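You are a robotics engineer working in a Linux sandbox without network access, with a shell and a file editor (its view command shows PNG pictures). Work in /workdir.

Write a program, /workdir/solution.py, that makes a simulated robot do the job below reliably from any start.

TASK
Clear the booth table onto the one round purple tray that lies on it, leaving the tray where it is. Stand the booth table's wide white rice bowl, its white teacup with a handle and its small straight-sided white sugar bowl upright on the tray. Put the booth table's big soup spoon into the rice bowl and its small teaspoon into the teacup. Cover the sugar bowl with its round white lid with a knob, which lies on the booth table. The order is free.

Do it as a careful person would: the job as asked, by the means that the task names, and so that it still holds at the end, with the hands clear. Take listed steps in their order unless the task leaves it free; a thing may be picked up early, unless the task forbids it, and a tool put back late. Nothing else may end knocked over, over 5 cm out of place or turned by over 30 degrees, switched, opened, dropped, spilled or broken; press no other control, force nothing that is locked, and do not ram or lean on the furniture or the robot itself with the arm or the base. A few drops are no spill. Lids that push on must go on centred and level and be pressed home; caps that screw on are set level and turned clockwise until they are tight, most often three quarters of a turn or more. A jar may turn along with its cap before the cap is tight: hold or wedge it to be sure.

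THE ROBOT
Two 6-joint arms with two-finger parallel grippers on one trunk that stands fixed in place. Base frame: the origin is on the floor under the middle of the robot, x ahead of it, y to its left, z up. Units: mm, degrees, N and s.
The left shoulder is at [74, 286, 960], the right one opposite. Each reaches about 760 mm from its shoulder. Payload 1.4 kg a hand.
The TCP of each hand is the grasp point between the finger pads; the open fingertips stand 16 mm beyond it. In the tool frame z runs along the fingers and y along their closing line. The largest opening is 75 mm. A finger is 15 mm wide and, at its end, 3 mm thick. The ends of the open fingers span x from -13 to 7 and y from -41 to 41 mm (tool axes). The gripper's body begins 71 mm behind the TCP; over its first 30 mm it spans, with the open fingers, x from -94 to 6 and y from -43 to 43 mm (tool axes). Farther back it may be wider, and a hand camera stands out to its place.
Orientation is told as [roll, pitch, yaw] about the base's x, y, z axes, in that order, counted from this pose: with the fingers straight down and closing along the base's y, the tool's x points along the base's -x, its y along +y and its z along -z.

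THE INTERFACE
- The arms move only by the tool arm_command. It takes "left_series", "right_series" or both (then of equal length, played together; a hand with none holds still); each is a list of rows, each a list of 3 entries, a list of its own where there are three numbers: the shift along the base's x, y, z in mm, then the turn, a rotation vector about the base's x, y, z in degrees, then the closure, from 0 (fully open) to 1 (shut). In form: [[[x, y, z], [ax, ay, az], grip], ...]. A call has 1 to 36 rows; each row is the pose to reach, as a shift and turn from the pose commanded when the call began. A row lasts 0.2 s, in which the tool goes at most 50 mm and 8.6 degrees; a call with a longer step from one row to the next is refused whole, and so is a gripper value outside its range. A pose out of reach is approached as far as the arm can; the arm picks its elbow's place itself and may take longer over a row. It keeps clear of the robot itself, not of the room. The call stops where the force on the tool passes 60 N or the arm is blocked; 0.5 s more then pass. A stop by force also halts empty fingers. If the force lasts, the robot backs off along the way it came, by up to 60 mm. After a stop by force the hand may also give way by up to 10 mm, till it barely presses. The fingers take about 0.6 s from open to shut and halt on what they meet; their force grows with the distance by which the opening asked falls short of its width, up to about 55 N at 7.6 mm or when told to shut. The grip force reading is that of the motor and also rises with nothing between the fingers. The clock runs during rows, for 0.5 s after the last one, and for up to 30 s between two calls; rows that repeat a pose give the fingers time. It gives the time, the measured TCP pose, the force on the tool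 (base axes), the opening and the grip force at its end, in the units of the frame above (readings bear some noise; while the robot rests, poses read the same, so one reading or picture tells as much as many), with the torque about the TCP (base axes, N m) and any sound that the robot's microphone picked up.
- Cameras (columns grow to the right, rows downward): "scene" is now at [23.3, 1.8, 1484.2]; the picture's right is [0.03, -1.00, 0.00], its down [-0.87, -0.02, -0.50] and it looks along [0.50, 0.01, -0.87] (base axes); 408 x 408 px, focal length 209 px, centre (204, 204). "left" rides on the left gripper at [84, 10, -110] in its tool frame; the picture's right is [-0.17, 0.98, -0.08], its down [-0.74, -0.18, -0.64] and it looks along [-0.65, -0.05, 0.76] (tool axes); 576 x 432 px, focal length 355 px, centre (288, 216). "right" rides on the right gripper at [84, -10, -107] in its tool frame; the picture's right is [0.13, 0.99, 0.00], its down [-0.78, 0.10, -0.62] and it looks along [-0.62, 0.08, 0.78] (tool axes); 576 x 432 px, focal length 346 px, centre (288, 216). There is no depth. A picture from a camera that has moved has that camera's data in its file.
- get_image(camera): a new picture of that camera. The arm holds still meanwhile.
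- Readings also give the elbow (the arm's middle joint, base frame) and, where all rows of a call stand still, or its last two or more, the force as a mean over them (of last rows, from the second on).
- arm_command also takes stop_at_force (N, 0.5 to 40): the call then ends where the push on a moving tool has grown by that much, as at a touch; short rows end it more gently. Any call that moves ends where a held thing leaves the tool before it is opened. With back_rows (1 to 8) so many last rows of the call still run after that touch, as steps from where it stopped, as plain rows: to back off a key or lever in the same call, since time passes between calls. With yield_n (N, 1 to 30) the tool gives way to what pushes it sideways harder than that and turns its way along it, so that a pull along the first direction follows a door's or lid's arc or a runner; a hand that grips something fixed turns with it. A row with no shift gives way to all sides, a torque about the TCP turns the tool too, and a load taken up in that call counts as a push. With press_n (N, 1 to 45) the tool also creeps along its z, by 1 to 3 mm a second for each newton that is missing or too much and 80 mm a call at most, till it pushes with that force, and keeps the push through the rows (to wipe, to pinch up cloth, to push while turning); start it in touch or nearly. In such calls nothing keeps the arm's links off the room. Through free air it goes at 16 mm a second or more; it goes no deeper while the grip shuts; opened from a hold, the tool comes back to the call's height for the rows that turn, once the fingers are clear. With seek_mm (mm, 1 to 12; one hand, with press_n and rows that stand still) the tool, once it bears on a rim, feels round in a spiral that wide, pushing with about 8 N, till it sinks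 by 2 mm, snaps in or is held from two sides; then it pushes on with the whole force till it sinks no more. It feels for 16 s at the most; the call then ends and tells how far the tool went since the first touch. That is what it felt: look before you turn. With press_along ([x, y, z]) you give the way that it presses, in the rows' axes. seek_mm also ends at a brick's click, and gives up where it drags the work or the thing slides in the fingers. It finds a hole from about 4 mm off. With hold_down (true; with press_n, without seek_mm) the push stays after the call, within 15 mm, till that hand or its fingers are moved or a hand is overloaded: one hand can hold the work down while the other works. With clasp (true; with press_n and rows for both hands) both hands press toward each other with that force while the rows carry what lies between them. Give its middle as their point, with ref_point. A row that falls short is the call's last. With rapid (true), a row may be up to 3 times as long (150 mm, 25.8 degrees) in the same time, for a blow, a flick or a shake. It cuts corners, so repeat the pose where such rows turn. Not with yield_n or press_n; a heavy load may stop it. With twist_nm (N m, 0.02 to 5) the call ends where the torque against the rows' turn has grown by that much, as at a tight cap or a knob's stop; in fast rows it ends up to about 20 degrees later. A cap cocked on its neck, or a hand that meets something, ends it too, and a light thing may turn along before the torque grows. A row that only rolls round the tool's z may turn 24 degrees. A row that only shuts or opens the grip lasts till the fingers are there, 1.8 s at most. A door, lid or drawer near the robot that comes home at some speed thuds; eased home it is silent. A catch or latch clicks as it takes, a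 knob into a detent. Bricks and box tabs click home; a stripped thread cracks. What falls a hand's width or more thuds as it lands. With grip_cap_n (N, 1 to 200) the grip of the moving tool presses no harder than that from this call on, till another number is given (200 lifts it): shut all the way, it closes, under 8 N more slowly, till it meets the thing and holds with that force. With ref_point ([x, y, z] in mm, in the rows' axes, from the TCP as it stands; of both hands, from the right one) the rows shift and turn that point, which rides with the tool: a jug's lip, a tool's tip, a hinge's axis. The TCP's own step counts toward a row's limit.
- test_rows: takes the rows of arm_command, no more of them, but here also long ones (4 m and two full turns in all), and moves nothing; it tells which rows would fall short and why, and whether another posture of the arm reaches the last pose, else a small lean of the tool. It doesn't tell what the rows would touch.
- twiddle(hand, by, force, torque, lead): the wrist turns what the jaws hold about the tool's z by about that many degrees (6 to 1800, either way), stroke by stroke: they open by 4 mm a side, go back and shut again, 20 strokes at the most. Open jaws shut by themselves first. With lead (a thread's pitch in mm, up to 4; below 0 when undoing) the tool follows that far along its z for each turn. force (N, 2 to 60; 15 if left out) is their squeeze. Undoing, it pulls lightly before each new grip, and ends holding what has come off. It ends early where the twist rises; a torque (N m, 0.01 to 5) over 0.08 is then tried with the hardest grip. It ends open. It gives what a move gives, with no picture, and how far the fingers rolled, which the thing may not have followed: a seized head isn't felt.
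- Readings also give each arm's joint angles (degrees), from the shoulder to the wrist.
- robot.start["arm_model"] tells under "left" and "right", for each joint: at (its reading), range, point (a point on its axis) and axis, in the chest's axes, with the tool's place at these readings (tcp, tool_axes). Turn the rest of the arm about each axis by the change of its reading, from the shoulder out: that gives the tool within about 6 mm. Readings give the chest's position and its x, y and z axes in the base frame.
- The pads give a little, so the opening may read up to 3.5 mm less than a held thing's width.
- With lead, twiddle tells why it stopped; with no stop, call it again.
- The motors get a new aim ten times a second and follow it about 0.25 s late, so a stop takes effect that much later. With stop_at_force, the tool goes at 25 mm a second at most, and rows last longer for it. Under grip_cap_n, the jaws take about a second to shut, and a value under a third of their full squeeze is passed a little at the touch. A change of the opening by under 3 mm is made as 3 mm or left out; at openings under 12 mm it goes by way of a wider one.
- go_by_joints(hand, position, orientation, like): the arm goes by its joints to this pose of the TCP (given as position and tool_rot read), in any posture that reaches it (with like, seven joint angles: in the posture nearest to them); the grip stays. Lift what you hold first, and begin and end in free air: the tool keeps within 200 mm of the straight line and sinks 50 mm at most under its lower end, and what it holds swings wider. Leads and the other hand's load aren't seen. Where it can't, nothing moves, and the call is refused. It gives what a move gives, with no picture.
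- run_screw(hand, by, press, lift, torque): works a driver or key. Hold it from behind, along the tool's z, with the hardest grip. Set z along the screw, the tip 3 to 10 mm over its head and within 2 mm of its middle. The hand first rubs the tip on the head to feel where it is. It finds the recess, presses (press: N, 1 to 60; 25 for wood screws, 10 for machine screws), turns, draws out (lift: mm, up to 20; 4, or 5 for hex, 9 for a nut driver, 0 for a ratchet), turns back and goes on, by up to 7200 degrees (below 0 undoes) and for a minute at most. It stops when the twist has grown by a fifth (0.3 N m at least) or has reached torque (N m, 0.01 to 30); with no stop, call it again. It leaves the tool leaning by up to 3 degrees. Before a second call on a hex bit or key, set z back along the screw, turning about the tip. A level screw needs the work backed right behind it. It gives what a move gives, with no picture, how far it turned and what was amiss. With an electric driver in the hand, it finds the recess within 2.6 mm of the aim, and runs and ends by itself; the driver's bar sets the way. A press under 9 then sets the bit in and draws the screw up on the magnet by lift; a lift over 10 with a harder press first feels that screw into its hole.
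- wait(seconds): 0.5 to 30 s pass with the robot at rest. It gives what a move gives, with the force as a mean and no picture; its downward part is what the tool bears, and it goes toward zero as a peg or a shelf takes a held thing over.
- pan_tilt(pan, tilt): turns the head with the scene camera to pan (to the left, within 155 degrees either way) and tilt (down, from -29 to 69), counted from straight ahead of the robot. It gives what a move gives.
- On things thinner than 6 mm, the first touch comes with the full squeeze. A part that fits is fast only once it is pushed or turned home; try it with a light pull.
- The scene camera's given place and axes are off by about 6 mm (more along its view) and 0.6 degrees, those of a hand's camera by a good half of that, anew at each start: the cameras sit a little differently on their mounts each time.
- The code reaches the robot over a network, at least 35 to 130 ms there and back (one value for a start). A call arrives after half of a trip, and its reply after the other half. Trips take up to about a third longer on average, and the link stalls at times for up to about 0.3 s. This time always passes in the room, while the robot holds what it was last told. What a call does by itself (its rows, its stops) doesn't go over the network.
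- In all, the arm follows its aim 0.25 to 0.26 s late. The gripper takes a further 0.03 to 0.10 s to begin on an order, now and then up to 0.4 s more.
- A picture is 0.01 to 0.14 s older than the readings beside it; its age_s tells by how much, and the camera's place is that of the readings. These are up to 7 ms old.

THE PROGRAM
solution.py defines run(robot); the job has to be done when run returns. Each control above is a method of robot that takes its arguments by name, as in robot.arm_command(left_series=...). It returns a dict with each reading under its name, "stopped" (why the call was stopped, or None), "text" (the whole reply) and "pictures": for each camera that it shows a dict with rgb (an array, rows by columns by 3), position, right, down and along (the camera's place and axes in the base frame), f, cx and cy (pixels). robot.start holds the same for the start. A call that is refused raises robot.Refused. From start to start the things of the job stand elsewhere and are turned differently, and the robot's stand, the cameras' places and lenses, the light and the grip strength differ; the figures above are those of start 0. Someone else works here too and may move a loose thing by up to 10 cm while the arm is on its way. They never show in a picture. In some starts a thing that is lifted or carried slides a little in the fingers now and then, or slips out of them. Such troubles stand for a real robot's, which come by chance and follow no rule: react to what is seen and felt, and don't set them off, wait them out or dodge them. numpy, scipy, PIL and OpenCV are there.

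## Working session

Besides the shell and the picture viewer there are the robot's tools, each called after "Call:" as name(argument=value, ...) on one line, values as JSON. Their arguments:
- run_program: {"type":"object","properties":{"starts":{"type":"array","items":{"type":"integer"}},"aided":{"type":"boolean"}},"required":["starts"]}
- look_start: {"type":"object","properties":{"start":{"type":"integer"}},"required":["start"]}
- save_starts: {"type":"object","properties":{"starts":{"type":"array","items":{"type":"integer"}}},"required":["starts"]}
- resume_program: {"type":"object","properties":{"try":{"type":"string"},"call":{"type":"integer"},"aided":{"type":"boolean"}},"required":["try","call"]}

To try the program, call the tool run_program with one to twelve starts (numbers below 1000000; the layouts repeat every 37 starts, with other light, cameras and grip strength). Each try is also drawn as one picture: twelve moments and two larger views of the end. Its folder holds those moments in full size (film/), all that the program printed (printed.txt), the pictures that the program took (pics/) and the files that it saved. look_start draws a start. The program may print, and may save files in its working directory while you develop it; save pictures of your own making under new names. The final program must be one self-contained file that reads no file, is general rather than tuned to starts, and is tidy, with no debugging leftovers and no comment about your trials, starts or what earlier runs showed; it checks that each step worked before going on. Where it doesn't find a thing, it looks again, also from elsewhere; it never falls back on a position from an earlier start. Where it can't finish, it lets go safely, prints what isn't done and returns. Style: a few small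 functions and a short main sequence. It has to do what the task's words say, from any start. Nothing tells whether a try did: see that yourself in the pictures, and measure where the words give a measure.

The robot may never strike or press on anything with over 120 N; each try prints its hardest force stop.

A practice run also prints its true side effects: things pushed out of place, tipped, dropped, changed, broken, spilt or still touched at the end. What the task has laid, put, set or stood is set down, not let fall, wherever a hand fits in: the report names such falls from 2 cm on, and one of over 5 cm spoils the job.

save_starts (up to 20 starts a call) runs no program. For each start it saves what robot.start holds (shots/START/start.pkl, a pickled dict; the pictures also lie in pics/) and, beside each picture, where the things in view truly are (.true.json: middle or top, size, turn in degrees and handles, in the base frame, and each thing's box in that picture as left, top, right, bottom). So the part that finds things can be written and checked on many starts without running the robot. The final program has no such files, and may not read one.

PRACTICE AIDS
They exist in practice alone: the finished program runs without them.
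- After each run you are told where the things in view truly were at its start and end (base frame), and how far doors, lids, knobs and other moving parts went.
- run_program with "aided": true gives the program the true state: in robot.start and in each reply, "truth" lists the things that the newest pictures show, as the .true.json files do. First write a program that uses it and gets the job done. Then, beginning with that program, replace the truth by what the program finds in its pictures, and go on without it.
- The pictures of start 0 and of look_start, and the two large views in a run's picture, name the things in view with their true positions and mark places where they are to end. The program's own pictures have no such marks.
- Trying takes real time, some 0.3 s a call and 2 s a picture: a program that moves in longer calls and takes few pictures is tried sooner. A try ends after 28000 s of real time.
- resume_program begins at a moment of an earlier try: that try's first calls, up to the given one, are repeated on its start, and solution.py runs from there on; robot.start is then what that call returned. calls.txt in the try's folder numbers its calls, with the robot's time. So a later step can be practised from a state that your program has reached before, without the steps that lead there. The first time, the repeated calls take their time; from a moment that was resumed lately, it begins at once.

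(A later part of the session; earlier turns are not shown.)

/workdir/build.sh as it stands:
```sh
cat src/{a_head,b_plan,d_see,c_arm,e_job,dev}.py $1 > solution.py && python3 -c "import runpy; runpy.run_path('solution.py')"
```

```bash
cd /workdir && cat src/d_see.py; cat tr.sh; bash build.sh
```

```text
# ---------------------------------------------------------------- seeing

def box_corners(low, high):
    return np.array(list(itertools.product(*zip(low, high))), float)


def hand_hulls(pose, opening):
    """The corners of convex bodies that cover the gripper's body and its fingers."""
    finger = np.vstack([box_corners((-12, -1, 16), (6, 5, 17)), box_corners((-60, -1, -72), (6, 34, -52))])
    hulls = [box_corners((-94, -opening / 2 - 36, -105), (6, opening / 2 + 30, -62))]
    return [carried(pose, hull) for hull in hulls + [(finger + (0, opening / 2, 0)) * (1, side, 1) for side in (-1, 1)]]


def lid_hull():
    ring = level_vector(np.arange(0, 360, 20.0))
    return np.vstack([34 * ring, 40 * ring + 6 * UP, 40 * ring + 11 * UP, 11 * ring + 36 * UP])


def camera_pose(picture):
    pose = frame(picture["position"])
    pose[:3, :3] = Rotation.from_matrix(np.transpose([picture["right"], picture["down"], picture["along"]])).as_matrix()
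    return pose


class View:
    """A picture, its camera, and the part of it that the robot does not hide."""

    def __init__(self, picture, hulls=()):
        self.axes, self.eye, self.f = camera_pose(picture)[:3, :3], np.array(picture["position"], float), picture["f"]
        self.centre = np.array([picture["cx"], picture["cy"]]) - 0.5
        self.rgb = np.asarray(picture["rgb"], np.float32) + 4
        self.light = np.log(self.rgb.mean(2))
        self.shown = np.ones(self.light.shape, np.float32)
        for hull in [box_corners(PLATE_MIDDLE - PLATE_HALF, PLATE_MIDDLE + PLATE_HALF), *hulls]:
            self.hide(hull)

    def hide(self, hull):
        points = np.linspace(hull[:, None], hull[None], 30).reshape(-1, 3)
        points = points[(points - self.eye) @ self.axes[:, 2] > 10]
        if len(points):
            cv2.fillConvexPoly(self.shown, cv2.convexHull(np.int32(self.pixels(points))), 0)

    def pixels(self, points):
        local = ((points - self.eye).reshape(-1, 3) @ self.axes).reshape(points.shape)
        return local[..., :2] * (self.f / np.maximum(local[..., 2:], 1)) + self.centre

    def scale(self, point):
        """The size of a pixel at this point."""
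        return max((point - self.eye) @ self.axes[:, 2], 90) / self.f

    def sample(self, image, points):
        pixels = np.float32(self.pixels(points)).reshape(1, -1, 2)
        parts = [cv2.remap(image, pixels[:, k:k + 30000], None, cv2.INTER_LINEAR) for k in range(0, pixels.shape[1], 30000)]
        return np.hstack(parts).reshape(points.shape[:-1] + image.shape[2:])

    def marks(self, scale, level=0.25):
        """How much each pixel stands out from its surroundings, from 0 to 1."""
        ground = np.log(cv2.medianBlur(np.uint8(self.rgb - 4), 2 * int(20 / scale + 4) + 1) + 4.0)
        square = ((np.log(self.rgb) - ground) ** 2).mean(2)
        return np.float32(square / (square + level ** 2))

    def showing(self, name, scale):
        """An image in which the named thing is bright."""
        if name in SPOONS:
            return 0.2 * ndimage.grey_closing(self.marks(scale, 0.35), 2 * int(1.2 / scale) + 1)
        return np.log(self.rgb) @ (0.7, -1.0, 0.3) if name == "tray" else self.light

    def edges(self, showing, blur, sharp=False):
        """The edges of the picture's brightness, and those of an image that shows a thing bright."""
        plain = self.edges_of(self.light, blur, sharp)
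        return plain, plain if showing is self.light else self.edges_of(showing, blur, sharp)

    def edges_of(self, light, blur, sharp):
        """For each pixel, the way its edge runs in space with the bright side to the left, and whether it is shown.
        Strong edges count little more than weak ones; if sharp, they count fully only along their crest."""
        down, right = (ndimage.gaussian_filter(light, blur, order) for order in ((1, 0), (0, 1)))
        v, u = (np.indices(light.shape) - self.centre[::-1, None, None]) / self.f
        way = np.cross(np.dstack([u, v, np.ones_like(u)]), np.dstack([right, down, -right * u - down * v])) @ self.axes.T
        slope = np.hypot(right, down) * blur * 2.5
        crest = ndimage.maximum_filter(slope, 2 * int(1.7 * blur) + 1) if sharp else slope
        way *= (self.shown * slope / (crest + (0.2 if sharp else 0.07)) / (norm(way) + 1e-9))[..., None]
        return np.float32(np.dstack([way, self.shown]))


def curve(points, swell, bright, both_sides=False):
    """Rows (point, tangent, swell, bright) of an outline that has the thing to its left and lies swell outside the points."""
    tangents = np.gradient(points, axis=0, edge_order=2)
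    rows = np.column_stack(np.broadcast_arrays(*points.T, *tangents.T, swell, bright, both_sides))
    return np.vstack([rows, rows * (1, 1, 1, -1, -1, -1, 1, 1, 1)]) if both_sides else rows


def handle_line(name, count):
    """Points along a spoon's arched handle, from its end to its neck."""
    shape, part = SHAPES[name], np.linspace(0, 1, count)
    end, neck = shape.handle[0] - shape.length / 2, shape.length / 2 - 2 * shape.head[0] - 4
    return np.column_stack([end + part * (neck - end), 0 * part, 3 + (shape.top - 5) * np.sin(2.3 * part)])


def outline_of(name, detail=1):
    """The edges by which a thing is known, in its own axes."""
    shape, ring = SHAPES[name], level_vector(np.arange(0, 360, 15 / detail))
    if name in SPOONS:
        handle = handle_line(name, 12 * detail)
        width = np.interp(np.linspace(0, 1, len(handle)), (0.2, 1), shape.handle)
        head = (ring * (*shape.head, 0) + (shape.length / 2 - shape.head[0], 0, 0.55 * shape.top))[::2]
        tip = shape.handle[0] * level_vector(np.linspace(140, 220, 1 + 2 * detail)) + handle[0]
        return np.vstack([part for bright in (0, 1)
                          for part in (curve(handle, width, bright, True), curve(head, 0.5, bright), curve(tip, 0.5, bright))])
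    rim = curve(shape.rim * ring + shape.height * UP, shape.lip, 1, name in DISHES)
    return np.vstack([rim, curve(5.5 * ring[::3] + KNOB_HEIGHT * UP, 4.5, 0)]) if name == "lid" else rim


def flanks(profile, eye, count):
    """The outline rows where rays from the eye graze a round body with this profile."""
    out, up = interpolate.pchip_interpolate(range(len(profile)), profile, np.linspace(0, len(profile) - 1, count)).T
    slant = -np.gradient(out) / np.gradient(up)
    cosine = (out + slant * (up - eye[2])) / norm(eye[:2])
    out, up, slant, cosine = np.tile(np.array([out, up, slant, cosine])[:, np.abs(cosine) < 1], 2)[..., None]
    ways = level_vector(heading(eye) + np.degrees(np.arccos(cosine[:, 0])) * np.repeat((-1, 1), len(out) // 2))
    points = out * ways + up * UP
    return np.pad(np.hstack([points, np.cross(ways + slant * UP, points - eye)]), ((0, 0), (0, 3)))


def outline_in(view, name, pose, detail, blur):
    """A thing's outline as a view shows it in about this pose: with its flanks, less what it hides itself,
    and with the two sides of thin parts moved apart by the blur."""
    outline, profile = outline_of(name, detail), np.array(getattr(SHAPES[name], "profile", ()))
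    outline[:, 6] = np.where(outline[:, 8], (outline[:, 6] ** 4 + blur ** 4) ** 0.25, outline[:, 6])
    eye = carried(np.linalg.inv(pose), view.eye[None])[0]
    if not len(profile) or norm(eye) > 380:
        return outline
    outline = np.vstack([outline, flanks(profile, eye, 2 * len(profile) * detail)])
    rays = unit(outline[:, :3] - eye)
    before = outline[:, :3] - np.arange(4, 90, 4)[:, None, None] * rays
    inside = np.interp(before[..., 2] + outline[:, 6], profile[:, 1], profile[:, 0], 0, 0) > norm(before[..., :2]) + 1
    on_wall = outline[:, 8] * unit(np.cross(rays, outline[:, 3:6]))[:, 2] < -0.35
    return outline[~inside.any(0) & ~on_wall]


def evidence(view, edges, outline, poses, shifts=np.zeros(3)):
    """How well the edges bear out an outline at each of the poses, from 0 to 1; what is hidden counts little."""
    total = shown = 0.0
    for bright in np.unique(outline[:, 7]):
        rows = outline[outline[:, 7] == bright]
        points, tangents = carried(poses, rows[:, :3]), rows[:, 3:6] @ np.swapaxes(poses[..., :3, :3], -1, -2)
        rays = unit(points - view.eye)
        outward = unit(np.cross(rays, tangents))
        found = view.sample(edges[int(bright)], points + rows[:, 6:7] * outward + shifts)
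        along = np.einsum("...k,...k", found[..., :3], np.cross(outward, rays))
        if not bright:
            along = 2 * np.abs(along) - 1.15 * np.sqrt(np.einsum("...k,...k", found[..., :3], found[..., :3]))
        total, shown = total + along.sum(-1), shown + found[..., 3].sum(-1)
    return total / (0.7 * shown + 0.3 * len(outline))


def peaks(points, scores, spacing, count):
    """The indices of the best points that keep this spacing."""
    found, left = [], np.argsort(-scores)
    while len(left) and len(found) < count:
        found.append(left[0])
        left = left[norm(points[left] - points[left[0]]) > spacing]
    return found


def search(view, name, poses, shifts, step, count):
    """The likeliest poses of a thing among these poses under these shifts, which lie step apart."""
    usual = shifted(poses[len(poses) // 2], shifts.mean(0))
    scale = view.scale(place(usual))
    blur = max(0.55 * step / scale, 0.7)
    edges, outline = view.edges(view.showing(name, scale), blur), outline_in(view, name, usual, 1, np.hypot(blur, 0.6) * scale)
    parts = np.array_split(shifts[:, None, None], 1 + len(shifts) * len(poses) // 2000)
    scores = np.vstack([evidence(view, edges, outline, poses, part) for part in parts])
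    return [shifted(poses[scores[k].argmax()], shifts[k]) for k in peaks(shifts, scores.max(1), 4 * step, count)]


def fit(view, name, pose, spread, pivot=None):
    """The score and the pose near this one that suits the picture best; spread is how far it may be off in each of six ways."""
    scale, random = view.scale(place(pose)), np.random.default_rng(0)
    mean, cover, light, found = np.zeros(6), np.eye(6), view.showing(name, scale), pose
    pivot = outline_of(name)[:, :3].mean(0) if pivot is None else pivot
    blurs = np.array([min(0.6 * spread[0], 2.0), min(0.4 * spread[0], 1.0), 1.0])
    for blur, sharp in zip(np.clip(blurs / scale, 0.7, (9, 9, 1.2)), (spread[0] > 2, True, True)):
        edges, outline = view.edges(light, blur, sharp), outline_in(view, name, found, 3, np.hypot(blur, 0.6) * scale)
        cover = 2 * cover
        for _ in range(6):
            draws = np.clip(np.vstack([mean, random.multivariate_normal(mean, cover, 200)]), -3.5, 3.5)
            steps = draws * spread
            poses = pose @ frame(pivot + steps[:, :3], "XYZ", *steps[:, 3:].T) @ frame(-pivot)
            order = np.argsort(draws ** 2 @ (0.001, 0.001, 0.003, 0.003, 0.003, 0.001) - evidence(view, edges, outline, poses))
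            best, found = draws[order[:25]], poses[order[0]]
            mean, cover = best.mean(0), (best - mean).T @ (best - mean) / len(best)
    return evidence(view, view.edges(light, blur), outline, found), found


def find(view, name, near, reach, close=False):
    """The score and pose of a thing in a hand's picture, within this reach of a pose; close up, its height and turn are known."""
    if name in SPOONS:
        turns, heights, spread = np.arange(-10, 11, 5) if close else np.arange(-180, 180, 5), (-6, 6), (5, 2, 4, 0, 1.5, 2)
        groups = [near @ frame((0, 0, 0), "Z", part) for part in (turns[abs(turns) < 90], turns[abs(turns) >= 90]) if len(part)]
    else:
        groups, heights, spread = [near[None]], KNOWN_HEIGHT if close else ANY_HEIGHT, (4, 4, 3 if close else 6, 4, 4, 0)
    step = 6 if name == "tray" else 3
    guesses = [guess for poses in groups for guess in search(view, name, poses, grid(0, reach, step, heights), step, 3)]
    return best_of(fit(view, name, guess, spread) for guess in guesses)


def find_again(view, name, near):
    """The score and pose of a round thing that a picture from close by has just shown in this pose."""
    guesses = search(view, name, near[None], grid(0, 10, 2, (-4, -2, 0, 2, 4)), 2, 2)
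    return best_of(fit(view, name, guess, (1.5, 1.5, 1, 0.5, 0.5, 0)) for guess in [near, *guesses])


def find_tipped(view, name, near, pivot, reach):
    """The score and pose of a round thing that may have tipped about a point in its own axes and slid a little."""
    tipped = near @ frame(pivot, "XY", *combinations(range(-24, 25, 4), range(-24, 25, 4))) @ frame(-pivot)
    guesses = [near, *search(view, name, tipped, grid(0, reach, 3, (-6, -3, 0, 3, 6)), 3, 1)]
    steady, moved = (fit(view, name, guess, (2, 2, 2, 4, 4, 0), pivot) for guess in guesses)
    return polished(view, name, moved[1] if moved[0] > steady[0] + 0.08 else steady[1])


def find_inside(view, name, dish):
    """The score and pose of a spoon that leans in the dish with this pose."""
    shape = SHAPES[name]
    yaw, pitch = combinations(range(0, 360, 4), shape.pitch + np.array([-14, -6, 2]))
    poses = frame(place(dish) + (shape.seat[1] - 10) * UP, "ZY", yaw, pitch) @ frame((shape.head[0] - shape.length / 2, 0, -6))
    return best_of(fit(view, name, guess, (4, 3, 3, 8, 3, 2)) for guess in search(view, name, poses, grid(0, 24, 3), 3, 2))


def polished(view, name, pose):
    """The best of several close fits along the line of view, the way in which a picture tells least."""
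    toward = unit(view.eye - top_of(name, pose))
    return best_of(fit(view, name, shifted(pose, nearer * toward), (1, 1, 1, 2, 2, 0)) for nearer in (-3, 0, 2, 5))


def best_of(found):
    return max(found, key=lambda pair: pair[0])


def find_tray(view):
    """The score and pose of the purple tray within the robot's reach, in the head's picture."""
    guesses = search(view, "tray", frame([(300, 0, TABLE_HEIGHT)]), grid(0, 900, 15, (-40, 0, 40)), 15, 3)
    return best_of(fit(view, "tray", guess, (8, 8, 30, 0, 0, 0)) for guess in guesses)


def turn_by_handle(view, cup):
    """The score of the teacup's handle, and the cup's pose with its x axis along the handle."""
    outline = curve(np.linspace((48, 0, 52), (64, 0, 48), 8), 4.0, 1, True)
    poses = cup @ frame((0, 0, 0), "Z", np.arange(0, 360, 1.5))
    scores = evidence(view, view.edges(view.light, 1.2), outline, poses)
    return scores.max(), poses[scores.argmax()]


def spoon_marks(view, marks, name, poses):
    """How much the picture shows a thin mark with a head on plain ground at each of the poses."""
    shape, ring, margin = SHAPES[name], level_vector(np.arange(0, 360, 60.0)), 8 + 2.5 * view.scale(place(poses).mean(0))
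    head = np.array([shape.length / 2 - shape.head[0], 0, 0.6 * shape.top])
    handle = handle_line(name, 10)
    body = carried(poses, np.vstack([handle, head + 0.6 * ring * (*shape.head, 0)]))
    ground = carried(poses, np.vstack([handle[:8:2] + (0, margin, 0), handle[:8:2] - (0, margin, 0), handle[0] - (margin + 5, 0, 0),
                                       head + np.delete(ring, 3, 0) * (shape.head[0] + margin, shape.head[1] + margin, 0)]))
    light, shown = view.sample(view.light, ground), view.sample(view.shown, ground) + 1e-3
    usual = np.average(light, 1, shown)
    uneven = np.average(view.sample(marks, ground) + 2 * np.abs(light - usual[:, None]), 1, shown)
    return view.sample(marks, body).mean(1) / (0.7 * view.sample(view.shown, body).mean(1) + 0.3) - uneven


def round_spots(view, world, name, points, count):
    """The likeliest scores and poses of a dish or the lid in the head's picture."""
    points = points[clearance(world, frame(points), np.array([(0, 0, 20, 20)]), (name,), table=False) > 0]
    if name == "lid":
        light = view.sample(ndimage.uniform_filter(view.light, 7), points + 15 * UP)
        points = points[light >= np.percentile(light, 75)]
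    guesses = search(view, name, frame([points.mean(0)]), points - points.mean(0), 5, count)
    return sorted((fit(view, name, guess, (3, 3, 0, 0, 0, 0)) for guess in guesses), key=lambda pair: -pair[0])


def spoon_spots(view, world, name, points, count):
    """The likeliest scores and poses of a spoon in the head's picture."""
    marks = view.marks(view.scale(points.mean(0))) * view.shown
    poses = standing(points[view.sample(ndimage.maximum_filter(marks, 3), points + 8 * UP) > 0.4], 9)
    poses = poses[clearance(world, poses, thing_balls(name)[::2], (name,), table=False) > -4]
    scores = spoon_marks(view, marks, name, poses) if len(poses) else np.empty(0)
    return [(scores[k], poses[k]) for k in peaks(place(poses), scores, 90, count)]


def likely_spots(view, world, name, points, count):
    return (spoon_spots if name in SPOONS else round_spots)(view, world, name, points, count)
# tr.sh run from to [all]
awk -v a=$2 -v b=$3 -v all=$4 '{n=($1=="#")?$2:$1} n+0>=a && n+0<=b && ($1=="#" || (all && $2!="image"))' runs/$1/trace.txt | cut -c1-190
```

Call:
run_program(starts=[3,9,38,47], aided=true)

```text
start 3: the program ran to its end; ended at 546 s after 259 calls; force stops 0; side effects: none; picture: runs/020_start3/film.png
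truly, at the start (base frame, mm): used rice bowl middle [431.0, 197.0, 790.0], turned 12.0 degrees; tray top [753.0, 6.0, 764.0], turned 53.0 degrees; used teacup middle [329.0, 55.0, 791.0], turned 5.0 degrees; sugar bowl middle [524.0, -163.0, 792.0], turned -126.0 degrees; sugar bowl lid middle [636.0, -262.0, 778.0], turned 48.0 degrees; used soup spoon middle [504.0, 328.0, 769.0], turned 32.0 degrees; teaspoon middle [260.0, 193.0, 767.0], turned 17.0 degrees; ordering sticker middle [642.0, -291.0, 760.0], turned -37.0 degrees
truly, at the end (base frame, mm): used rice bowl middle [694.0, 119.0, 794.0], turned -29.0 degrees; tray top [753.0, 6.0, 764.0], turned 53.0 degrees; used teacup middle [731.0, -117.0, 795.0], turned -29.0 degrees; sugar bowl middle [637.0, -15.0, 796.0], turned -122.0 degrees; sugar bowl lid middle [637.0, -16.0, 840.0], turned 105.0 degrees; used soup spoon middle [698.0, 167.0, 817.0], turned -94.0 degrees; teaspoon middle [728.0, -79.0, 819.0], turned -91.0 degrees
118    lid gape 3.0 score 0.64 [ 0.5 -1.6  0.9] [ 0. -1. 44.]
158 Trouble: the teaspoon is not where it should be
  !! 216 ['stopped in row 7 (left hand): the held thing left the tool; the commanded pose is now the measured one']
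217    stayed [0.  0.2 0.1]
217 Trouble: the left arm stopped: stopped in row 7 (left hand): the held thing left the tool; the commanded pose is now the measured one
real 633s

start 9: the program ran to its end; ended at 521 s after 239 calls; force stops 0; side effects: none; picture: runs/020_start9/film.png
truly, at the start (base frame, mm): used rice bowl middle [631.0, 247.0, 785.0], turned 89.0 degrees; used teacup middle [475.0, 266.0, 786.0], turned 47.0 degrees; sugar bowl middle [310.0, 340.0, 788.0], turned -12.0 degrees; sugar bowl lid middle [762.0, 273.0, 774.0], turned 95.0 degrees; used soup spoon middle [310.0, 215.0, 764.0], turned 173.0 degrees
truly, at the end (base frame, mm): used rice bowl middle [658.0, 419.0, 789.0], turned 106.0 degrees; tray top [653.0, 551.0, 759.0], turned 78.0 degrees; used teacup middle [584.0, 656.0, 790.0], turned 20.0 degrees; sugar bowl middle [537.0, 510.0, 792.0], turned -6.0 degrees; sugar bowl lid middle [770.0, 274.0, 774.0], turned 101.0 degrees; used soup spoon middle [650.0, 467.0, 813.0], turned -76.0 degrees; toothpick holder lid middle [-514.0, 498.0, 820.0], turned 95.0 degrees; toothpick holder middle [-514.0, 498.0, 787.0], turned 95.0 degrees
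100 Trouble: the sugar bowl is not where it should be
122 Trouble: no hand can move the lid
130 Trouble: no hand can move the lid
138 Trouble: no hand can move the lid
146 Trouble: no hand can move the lid
154 Trouble: no hand can move the lid
Not done: the lid is not on the sugar bowl.
real 583s

start 38: the program ran to its end; ended at 589 s after 292 calls; force stops 0; side effects: none; picture: runs/020_start38/film.png
truly, at the start (base frame, mm): used rice bowl middle [481.0, 14.0, 785.0], turned 119.0 degrees; tray top [726.0, -125.0, 759.0], turned 48.0 degrees; used teacup middle [370.0, -56.0, 786.0], turned 161.0 degrees; sugar bowl middle [474.0, -260.0, 787.0], turned -34.0 degrees; used soup spoon middle [438.0, 206.0, 764.0], turned -5.0 degrees; teaspoon middle [204.0, 51.0, 762.0], turned 5.0 degrees
truly, at the end (base frame, mm): used rice bowl middle [652.0, -24.0, 789.0], turned 161.0 degrees; tray top [726.0, -125.0, 759.0], turned 48.0 degrees; used teacup middle [739.0, -242.0, 790.0], turned 46.0 degrees; sugar bowl middle [625.0, -172.0, 791.0], turned -45.0 degrees; sugar bowl lid middle [626.0, -172.0, 835.0], turned 75.0 degrees; used soup spoon middle [676.0, 18.0, 812.0], turned -119.0 degrees; teaspoon middle [761.0, -244.0, 813.0], turned -166.0 degrees
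103 Trouble: the fingers missed the lid
  !! 122 ['stopped in row 8 (right hand): the held thing left the tool; the commanded pose is now the measured one']
123    stayed [0.  0.2 0.1]
123 Trouble: the right arm stopped: stopped in row 8 (right hand): the held thing left the tool; the commanded pose is now the measured one
141 Trouble: the fingers missed the lid
179    lid gape 1.2 score 0.67 [ 2.6  0.2 -0.6] [ 1.  0. 44.]
real 674s

start 47: the program ran to its end; ended at 679 s after 289 calls; force stops 0; side effects: none; picture: runs/020_start47/film.png
truly, at the start (base frame, mm): used rice bowl middle [446.0, -183.0, 783.0], turned -113.0 degrees; tray top [709.0, -40.0, 757.0], turned 50.0 degrees; used teacup middle [450.0, 171.0, 784.0], turned -91.0 degrees; sugar bowl middle [319.0, 57.0, 785.0], turned 56.0 degrees; sugar bowl lid middle [559.0, -287.0, 771.0], turned 38.0 degrees; used soup spoon middle [540.0, 363.0, 762.0], turned 136.0 degrees; teaspoon middle [192.0, 201.0, 760.0], turned -6.0 degrees; ordering sticker middle [559.0, -317.0, 753.0], turned -46.0 degrees
truly, at the end (base frame, mm): used rice bowl middle [685.0, -153.0, 787.0], turned -27.0 degrees; used teacup middle [657.0, 49.0, 788.0], turned -77.0 degrees; sugar bowl middle [611.0, -37.0, 789.0], turned -72.0 degrees; sugar bowl lid middle [613.0, -36.0, 833.0], turned 131.0 degrees; used soup spoon middle [703.0, 60.0, 820.0], turned 179.0 degrees; teaspoon middle [192.0, 201.0, 760.0], turned -6.0 degrees; bamboo caddy middle [-77.0, 922.0, 773.0], turned 38.0 degrees
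41 Trouble: the rice bowl is not where it should be
136    lid gape 4.2 score 0.71 [ 1.7 -3.5  3. ] [ 0.  0. 44.]
136 Trouble: the lid does not lie in the sugar bowl's rim
152 Trouble: the fingers missed the lid
189    lid gape 2.6 score 0.66 [3.3 1.7 0.6] [ 2.  1. 44.]
253 Trouble: the soup spoon is nowhere to be seen
283 Trouble: the soup spoon is nowhere to be seen
Not done: the soup spoon is not in the rice bowl.
real 897s
```

```bash
cd /workdir && bash tr.sh 020_start47 100 290 | cut -c1-170
```

```text
# 103    head error [-11.8   3.3  15. ]
#   103 survey sugar bowl 0.76 [594.2 -41.1 798.7] yaw 0 tilt [0. 0.] ([591.0, -47.0, 789.0], -64.0, 0, [757.0, 822.0])
#   103 survey teacup 0.70 [665.   71.4 797.2] yaw 0 tilt [0. 0.] ([662.0, 52.0, 788.0], -78.0, 0, [757.0, 819.0])
#   103 survey rice bowl 0.64 [ 691.4 -149.8  796.2] yaw 0 tilt [0. 0.] ([685.0, -153.0, 787.0], -27.0, 0, [757.0, 817.0])
#   105 observe lid 0.74 [ 558.2 -280.3  785.1] yaw -0 tilt [-1.4  3.5] ([559.0, -287.0, 771.0], 38.0, 0, [753.0, 789.0])
# 105 MOVE lid right 0.7  [-75.   0.  35.] [30.  0. 35.]
#   107 observe sugar bowl 0.81 [586.7 -35.4 801.2] yaw -120 tilt [ 2.6 -1.3] ([591.0, -47.0, 789.0], -64.0, 0, [757.0, 822.0])
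#   109 observe lid 0.72 [ 566.6 -280.8  782.2] yaw 0 tilt [-1.1 -5.3] ([559.0, -287.0, 771.0], 38.0, 0, [753.0, 789.0])
#   111 observe lid 0.64 [ 561.1 -274.2  775. ] yaw -0 tilt [ 0.6 -1.2] ([559.0, -287.0, 771.0], 38.0, 0, [753.0, 789.0])
#   113 observe lid 0.58 [ 560.4 -278.7  775.8] yaw -0 tilt [ 1.  -1.1] ([559.0, -287.0, 771.0], 38.0, 0, [753.0, 789.0])
#   115 gripped 18.8 lid 0.00 [ 558.6 -279.5  774.6] yaw -0 tilt [-0.2  0. ] ([561.0, -286.0, 771.0], 38.0, 0, [753.0, 789.0])
#   118 held lid 0.65 [532.4 -66.6 901.4] yaw 104 tilt [-0.7  3.3] ([539.0, -72.0, 891.0], 141.0, 5, [869.0, 913.0])
#   118 observe sugar bowl 0.64 [589.2 -35.8 802.8] yaw 105 tilt [ 3.  -2.7] ([591.0, -47.0, 789.0], -64.0, 0, [757.0, 822.0])
#   120 held lid 0.63 [586.  -39.9 867. ] yaw 105 tilt [ 2.3 -2.1] ([590.0, -43.0, 857.0], 143.0, 3, [837.0, 876.0])
#   120 observe sugar bowl 0.64 [589.3 -41.9 800.5] yaw 105 tilt [ 2.7 -2.5] ([591.0, -47.0, 789.0], -64.0, 0, [757.0, 822.0])
# 123    lid at [-0.8  1.6 11.2] true [-3.1  0.6 11. ] 3 ([591.0, -47.0, 789.0], -64.0, 0, [757.0, 822.0])
# 124    lid at [-0.8 -0.1  1.2] true [-2.7 -0.7  2. ] 3 ([591.0, -47.0, 789.0], -63.0, 0, [757.0, 822.0])
# 125    lid at [1.8 0.9 1. ] true [-0.5 -0.9  2. ] 3 ([592.0, -48.0, 789.0], -64.0, 0, [757.0, 822.0])
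# 126    lid at [ 3.1 -1.   0.6] true [ 0.4 -1.4  2. ] 3 ([593.0, -47.0, 789.0], -64.0, 0, [757.0, 822.0])
# 127    lid at [5.7 1.8 1.1] true [ 0.9 -0.5  2. ] 4 ([595.0, -47.0, 789.0], -64.0, 0, [757.0, 822.0])
# 128    lid at [3.9 2.2 2.3] true [-1.9 -1.2  3. ] 4 ([595.0, -46.0, 789.0], -64.0, 0, [757.0, 822.0])
# 129    lid at [1.6 0.2 2.1] true [-2.2  0.1  3. ] 4 ([594.0, -47.0, 789.0], -64.0, 0, [757.0, 822.0])
# 130    lid at [ 1.3 -0.7  1.5] true [-2.2  0.1  3. ] 4 ([594.0, -47.0, 789.0], -64.0, 0, [757.0, 822.0])
# 131    lid at [ 1.9 -2.1  1.1] true [-1.9 -1.2  2. ] 4 ([594.0, -47.0, 789.0], -63.0, 0, [757.0, 822.0])
# 132    lid at [2.5 0.8 1.1] true [-1.9 -1.2  2. ] 4 ([594.0, -47.0, 789.0], -63.0, 0, [757.0, 822.0])
#   136 seated lid 0.71 [590.6 -41.2 847.2] yaw 105 tilt [ 1.5 -1. ] ([594.0, -47.0, 833.0], 142.0, 0, [815.0, 851.0])
# 136    lid gape 4.2 score 0.71 [ 1.7 -3.5  3. ] [ 0.  0. 44.]
# 136 Trouble: the lid does not lie in the sugar bowl's rim
# 142    head error [-12.6   3.5  14.2]
#   142 survey teacup 0.70 [667.1  72.1 793.4] yaw 0 tilt [0. 0.] ([662.0, 52.0, 788.0], -78.0, 0, [757.0, 819.0])
#   142 survey rice bowl 0.65 [ 693.7 -149.9  792.4] yaw 0 tilt [0. 0.] ([685.0, -153.0, 787.0], -27.0, 0, [757.0, 817.0])
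#   144 observe lid 0.76 [588.2 -40.2 844.3] yaw -0 tilt [ 1.9 -1.3] ([594.0, -47.0, 833.0], 142.0, 0, [815.0, 851.0])
# 144 MOVE lid right 1.1  [-15.   0.  40.] [-15.   0.  40.]
#   146 observe lid 0.73 [594.7 -34.4 849.6] yaw -0 tilt [ 1.8 -2.3] ([594.0, -47.0, 833.0], 142.0, 0, [815.0, 851.0])
#   148 observe lid 0.75 [588.9 -33.6 842.4] yaw 0 tilt [2.2 0.8] ([594.0, -47.0, 833.0], 142.0, 0, [815.0, 851.0])
#   150 observe lid 0.74 [592.  -39.1 841.2] yaw 0 tilt [2.  0.5] ([594.0, -47.0, 833.0], 142.0, 0, [815.0, 851.0])
#   152 gripped 0.0 lid 0.00 [597.1 -35.  856.4] yaw 0 tilt [ 1.1 -2.3] ([611.0, -41.0, 833.0], 130.0, 0, [815.0, 851.0])
# 152 Trouble: the fingers missed the lid
# 158    head error [-13.3   3.8  15. ]
#   158 survey teacup 0.67 [667.2  72.5 793.6] yaw 0 tilt [0. 0.] ([662.0, 52.0, 788.0], -78.0, 0, [757.0, 819.0])
#   158 survey rice bowl 0.65 [ 693.3 -149.9  792.6] yaw 0 tilt [0. 0.] ([685.0, -153.0, 787.0], -27.0, 0, [757.0, 817.0])
#   160 observe lid 0.73 [605.4 -33.5 844.1] yaw -0 tilt [ 2.1 -2. ] ([611.0, -41.0, 833.0], 130.0, 0, [815.0, 851.0])
# 160 MOVE lid right 1.5  [60.  0. 40.] [60.  0. 40.]
#   162 observe lid 0.67 [607.6 -38.5 846.7] yaw -0 tilt [ 4.2 -3.5] ([611.0, -41.0, 833.0], 130.0, 0, [815.0, 851.0])
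#   164 observe lid 0.70 [609.3 -39.3 845.6] yaw -0 tilt [ 1.  -1.1] ([611.0, -41.0, 833.0], 130.0, 0, [815.0, 851.0])
#   166 observe lid 0.65 [607.6 -37.8 844.1] yaw -0 tilt [ 0.8 -1.2] ([611.0, -41.0, 833.0], 130.0, 0, [815.0, 851.0])
#   168 gripped 18.8 lid 0.00 [607.8 -38.2 843.6] yaw 0 tilt [-0.  0.] ([609.0, -39.0, 833.0], 131.0, 0, [815.0, 851.0])
#   171 held lid 0.60 [570.9 -88.4 893. ] yaw -0 tilt [ 0.2 -0.1] ([574.0, -88.0, 882.0], 130.0, 2, [863.0, 902.0])
#   171 observe sugar bowl 0.62 [608.4 -34.  802.8] yaw -0 tilt [ 3.8 -1.4] ([608.0, -39.0, 789.0], -72.0, 0, [757.0, 822.0])
#   175 held lid 0.58 [604.6 -42.2 863.4] yaw 0 tilt [ 4.5 -0.2] ([608.0, -42.0, 852.0], 131.0, 2, [832.0, 873.0])
#   175 observe sugar bowl 0.68 [606.9 -34.1 801. ] yaw -0 tilt [ 3.6 -2.3] ([608.0, -39.0, 789.0], -72.0, 0, [757.0, 822.0])
# 176    lid at [-0.3 -0.3  9.5] true [0. 0. 9.] 2 ([608.0, -40.0, 789.0], -72.0, 0, [757.0, 822.0])
# 177    lid at [-0.3 -0.4  1. ] true [ 0.5 -0.9  1. ] 2 ([608.0, -40.0, 789.0], -72.0, 0, [757.0, 822.0])
# 178    lid at [1.2 0.2 0.1] true [-0.5  0.9  1. ] 2 ([610.0, -38.0, 789.0], -72.0, 0, [757.0, 822.0])
# 179    lid at [ 0.6 -2.9 -0.2] true [ 0.5 -0.9  1. ] 2 ([610.0, -38.0, 789.0], -72.0, 0, [757.0, 822.0])
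# 180    lid at [ 3.4 -1.3  0.1] true [ 1.4 -0.4  1. ] 2 ([611.0, -38.0, 789.0], -72.0, 0, [757.0, 822.0])
# 181    lid at [ 3.1 -0.4  1.6] true [0.9 0.5 2. ] 3 ([611.0, -38.0, 789.0], -72.0, 0, [757.0, 822.0])
# 182    lid at [-0.2  0.9  1.1] true [-1.   1.7  2. ] 3 ([610.0, -38.0, 789.0], -72.0, 0, [757.0, 822.0])
# 183    lid at [-2.  -1.4  0.2] true [-1.9  1.2  1. ] 2 ([610.0, -38.0, 789.0], -72.0, 0, [757.0, 822.0])
# 184    lid at [-1.  -2.9  0. ] true [0. 0. 1.] 2 ([610.0, -38.0, 789.0], -72.0, 0, [757.0, 822.0])
# 185    lid at [ 2.9 -1.1  0. ] true [ 0.5 -0.9  2. ] 3 ([611.0, -37.0, 789.0], -72.0, 0, [757.0, 822.0])
#   189 seated lid 0.66 [608.9 -34.3 845.3] yaw -0 tilt [ 0.8 -0.9] ([613.0, -36.0, 833.0], 131.0, 0, [815.0, 851.0])
# 189    lid gape 2.6 score 0.66 [3.3 1.7 0.6] [ 2.  1. 44.]
# 192    head error [-12.6   4.   15.8]
#   192 survey teacup 0.68 [668.   72.4 794.7] yaw 0 tilt [0. 0.] ([662.0, 52.0, 788.0], -78.0, 0, [757.0, 819.0])
#   192 survey rice bowl 0.64 [ 694.  -149.5  793.7] yaw 0 tilt [0. 0.] ([685.0, -153.0, 787.0], -27.0, 0, [757.0, 817.0])
#   194 observe teaspoon 0.44 [535.7 369.4 780.6] yaw 136 tilt [-0.2 -0.2] ([192.0, 201.0, 760.0], -6.0, 0, [753.0, 767.0])
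# 194 MOVE teaspoon left 0.1  [-44.4   0.   10. ] [-0.  0. 62.]
#   196 observe teaspoon 0.43 [530.8 379.3 762.1] yaw 137 tilt [-0.2 -0.3] ([192.0, 201.0, 760.0], -6.0, 0, [753.0, 767.0])
#   198 observe teaspoon 0.49 [532.9 378.8 770.8] yaw 136 tilt [-0.8 -0.8] ([192.0, 201.0, 760.0], -6.0, 0, [753.0, 767.0])
# 205    touch [-0.3  0.4  0.6]
#   206 gripped 8.0 teaspoon 0.00 [539.3 374.3 761.4] yaw 137 tilt [ 0.2 -0.6] ([192.0, 201.0, 760.0], -6.0, 0, [753.0, 767.0])
#   209 observe teacup 0.62 [662.5  53.9 801.1] yaw -75 tilt [-1.5 -2.5] ([662.0, 52.0, 788.0], -78.0, 0, [757.0, 819.0])
#   210 goal teaspoon 0.00 [688.   54.7 841.5] yaw 180 tilt [ -0. -52.] ([192.0, 201.0, 760.0], -6.0, 0, [753.0, 767.0])
#   223 down True teaspoon 0.00 [692.   53.5 837.5] yaw -179 tilt [ -0.5 -53.3] ([192.0, 201.0, 760.0], -6.0, 0, [753.0, 767.0])
#   228 observe teacup 0.84 [653.2  53.1 793.9] yaw -75 tilt [-0.9 -0. ] ([657.0, 49.0, 788.0], -77.0, 0, [757.0, 819.0])
#   228 observe teaspoon 0.43 [693.2  51.8 815.3] yaw 179 tilt [  5.5 -39.1] ([192.0, 201.0, 760.0], -6.0, 0, [753.0, 767.0])
# 231    head error [-13.3   3.8  15. ]
#   231 survey rice bowl 0.64 [ 691.3 -149.4  794.7] yaw 0 tilt [0. 0.] ([685.0, -153.0, 787.0], -27.0, 0, [757.0, 817.0])
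#   233 observe soup spoon 0.38 [163.3 191.2 764.8] yaw -8 tilt [-0.  -0.1] ([703.0, 60.0, 820.0], 179.0, 40, [755.0, 885.0])
#   235 observe soup spoon 0.19 [ 427.5 -265.   768.8] yaw 129 tilt [0.2 0.1] ([703.0, 60.0, 820.0], 179.0, 40, [755.0, 885.0])
#   238 observe soup spoon 0.19 [ 409.8 -335.3  780.2] yaw 130 tilt [-0.1 -0.1] ([703.0, 60.0, 820.0], 179.0, 40, [755.0, 885.0])
# 253 Trouble: the soup spoon is nowhere to be seen
# 259    head error [-13.3   3.8  15. ]
#   259 survey rice bowl 0.64 [ 690.5 -149.3  795.4] yaw 0 tilt [0. 0.] ([685.0, -153.0, 787.0], -27.0, 0, [757.0, 817.0])
#   261 observe soup spoon 0.33 [152.8 216.3 762. ] yaw -4 tilt [0. 0.] ([703.0, 60.0, 820.0], 179.0, 40, [755.0, 885.0])
#   264 observe soup spoon 0.25 [ 394.4 -199.9  765.7] yaw -49 tilt [0.1 0. ] ([703.0, 60.0, 820.0], 179.0, 40, [755.0, 885.0])
#   266 observe soup spoon 0.19 [ 401.7 -325.8  771.4] yaw 133 tilt [0. 0.] ([703.0, 60.0, 820.0], 179.0, 40, [755.0, 885.0])
#   283 observe soup spoon 0.29 [ 534.3 -268.1  766.4] yaw 136 tilt [0.5 0.5] ([703.0, 60.0, 820.0], 179.0, 40, [755.0, 885.0])
# 283 Trouble: the soup spoon is nowhere to be seen
# 289    head error [-13.3   3.8  15. ]
#   289 survey rice bowl 0.63 [ 692.  -149.5  794.1] yaw 0 tilt [0. 0.] ([685.0, -153.0, 787.0], -27.0, 0, [757.0, 817.0])
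```

```bash
cd /workdir && cat sl.py t_pick.py | head -60
```

```text
from lab import *
ims=[]
for r in sys.argv[1].split(','):
  for r in sorted(glob.glob('runs/'+r)):
    for e in load(r):
        if re.search(sys.argv[2],f"#{e['n']} {e['cam']} {e['tag']}"):
            k=float(sys.argv[4]); im=draw(view_of(e),[(n,P,(0,255,0) if n!='lid' else (0,0,255)) for n,P,s,w in e['found']],'',k,False)
            cv2.putText(im,f"{r[14:]} #{e['n']} {e['tag']}",(3,14),0,0.5,(0,255,255),1); ims.append(im)
mont(ims[:24],'v/a.png',int(sys.argv[3])); print(len(ims))
from lab import *
ims=[]
for a in sys.argv[1].split(','):
    r,ns=a.split(':'); ns=[int(n) for n in ns.split('+')]
    for e in load('runs/'+r):
        if e['n'] in ns:
            k=float(sys.argv[3]); im=draw(view_of(e),[(n,P,(0,255,0) if n!='lid' else (0,0,255)) for n,P,s,w in e['found']],'',k,True)
            cv2.putText(im,f"{r[4:]} #{e['n']} {e['tag']}",(3,14),0,0.5,(0,255,255),1); ims.append(im)
mont(ims[:24],'v/a.png',int(sys.argv[2])); print(len(ims))
```

```bash
cd /workdir && bash tr.sh 020_start47 0 12 | cut -c1-170; bash tr.sh 020_start47 146 153 1; python3 t_pick.py 020_start47:4+192+194+233+261+150 3 1
```

```text
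# 4    head error [0. 0. 0.]
#   4 survey sugar bowl 0.76 [326.9  62.9 781.4] yaw 0 tilt [0. 0.] ([319.0, 57.0, 785.0], 56.0, 0, [753.0, 818.0])
#   4 survey teacup 0.61 [462.9 189.6 779.9] yaw 0 tilt [0. 0.] ([450.0, 171.0, 784.0], -91.0, 0, [753.0, 815.0])
#   4 survey rice bowl 0.66 [ 456.7 -181.8  778.9] yaw 0 tilt [0. 0.] ([446.0, -183.0, 783.0], -113.0, 0, [753.0, 813.0])
#   4 survey lid 0.64 [ 569.4 -286.3  766.9] yaw 0 tilt [0. 0.] ([559.0, -287.0, 771.0], 38.0, 0, [753.0, 789.0])
#   4 survey teaspoon 0.55 [546.5 378.4 755.9] yaw 135 tilt [0. 0.] ([192.0, 201.0, 760.0], -6.0, 0, [753.0, 767.0])
#   survey soup spoon none
#   6 observe teacup 0.81 [444.  193.  796.6] yaw -0 tilt [ 3.3 -0.7] ([450.0, 171.0, 784.0], -91.0, 0, [753.0, 815.0])
#   6 handle teacup 0.79 [443.6 191.4 796.5] yaw -90 tilt [0. 0.] ([450.0, 171.0, 784.0], -91.0, 0, [753.0, 815.0])
# 6 MOVE sugar bowl right 0.5  [150.   8.  28.] [30.  8. 28.]
#   8 observe tray 0.53 [707.4 -28.8 775.1] yaw -0 tilt [ 1.8 -1.1] ([709.0, -40.0, 767.0], 50.0, 0, [753.0, 781.0])
#   10 observe sugar bowl 0.78 [314.5  67.6 798.3] yaw -0 tilt [ 2.1 -0.3] ([319.0, 57.0, 785.0], 56.0, 0, [753.0, 818.0])
#   12 observe sugar bowl 0.73 [315.5  64.9 795.2] yaw 0 tilt [3.5 2.2] ([319.0, 57.0, 785.0], 56.0, 0, [753.0, 818.0])
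#   survey soup spoon none
#   survey soup spoon none
#   survey soup spoon none
#   survey soup spoon none
#   survey soup spoon none
#   survey soup spoon none
#   survey soup spoon none
#   survey soup spoon none
#   survey soup spoon none
#   survey soup spoon none
#   146 observe lid 0.73 [594.7 -34.4 849.6] yaw -0 tilt [ 1.8 -2.3] ([594.0, -47.0, 833.0], 142.0, 0, [815.0, 851.0])
147 330.2 r 7 [ 27.6  52.1 -72.8] [532.2, -18.3, 925.3] [1.2, -40.0, -16.1] F [-5.5, -4.5, -0.2] w 35.6 0.2 
#   148 observe lid 0.75 [588.9 -33.6 842.4] yaw 0 tilt [2.2 0.8] ([594.0, -47.0, 833.0], 142.0, 0, [815.0, 851.0])
149 332.8 r 6 [ 53.5 -14.9 -36.8] [584.9, -29.4, 888.8] [0.8, -40.6, -15.6] F [-7.9, -5.1, -0.9] w 35.6 0.2 
#   150 observe lid 0.74 [592.  -39.1 841.2] yaw 0 tilt [2.  0.5] ([594.0, -47.0, 833.0], 142.0, 0, [815.0, 851.0])
151 335.1 r 5 [  3.1  -5.4 -19.7] [590.5, -34.0, 871.5] [1.9, -41.6, -16.0] F [6.3, 5.3, 2.0] w 36.0 0.2 
152 336.6 r 3 [0. 0. 0.] [591.2, -33.9, 871.1] [2.2, -41.9, -16.2] F [3.8, 3.7, 2.2] w 0.0 40.0 
#   152 gripped 0.0 lid 0.00 [597.1 -35.  856.4] yaw 0 tilt [ 1.1 -2.3] ([611.0, -41.0, 833.0], 130.0, 0, [815.0, 851.0])
# 152 Trouble: the fingers missed the lid
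153 338.0 r 4 [2.2 4.6 7.6] [590.4, -33.5, 870.5] [2.0, -41.8, -16.0] F [0.3, -0.8, 0.1] w 0.0 40.6 
6
```

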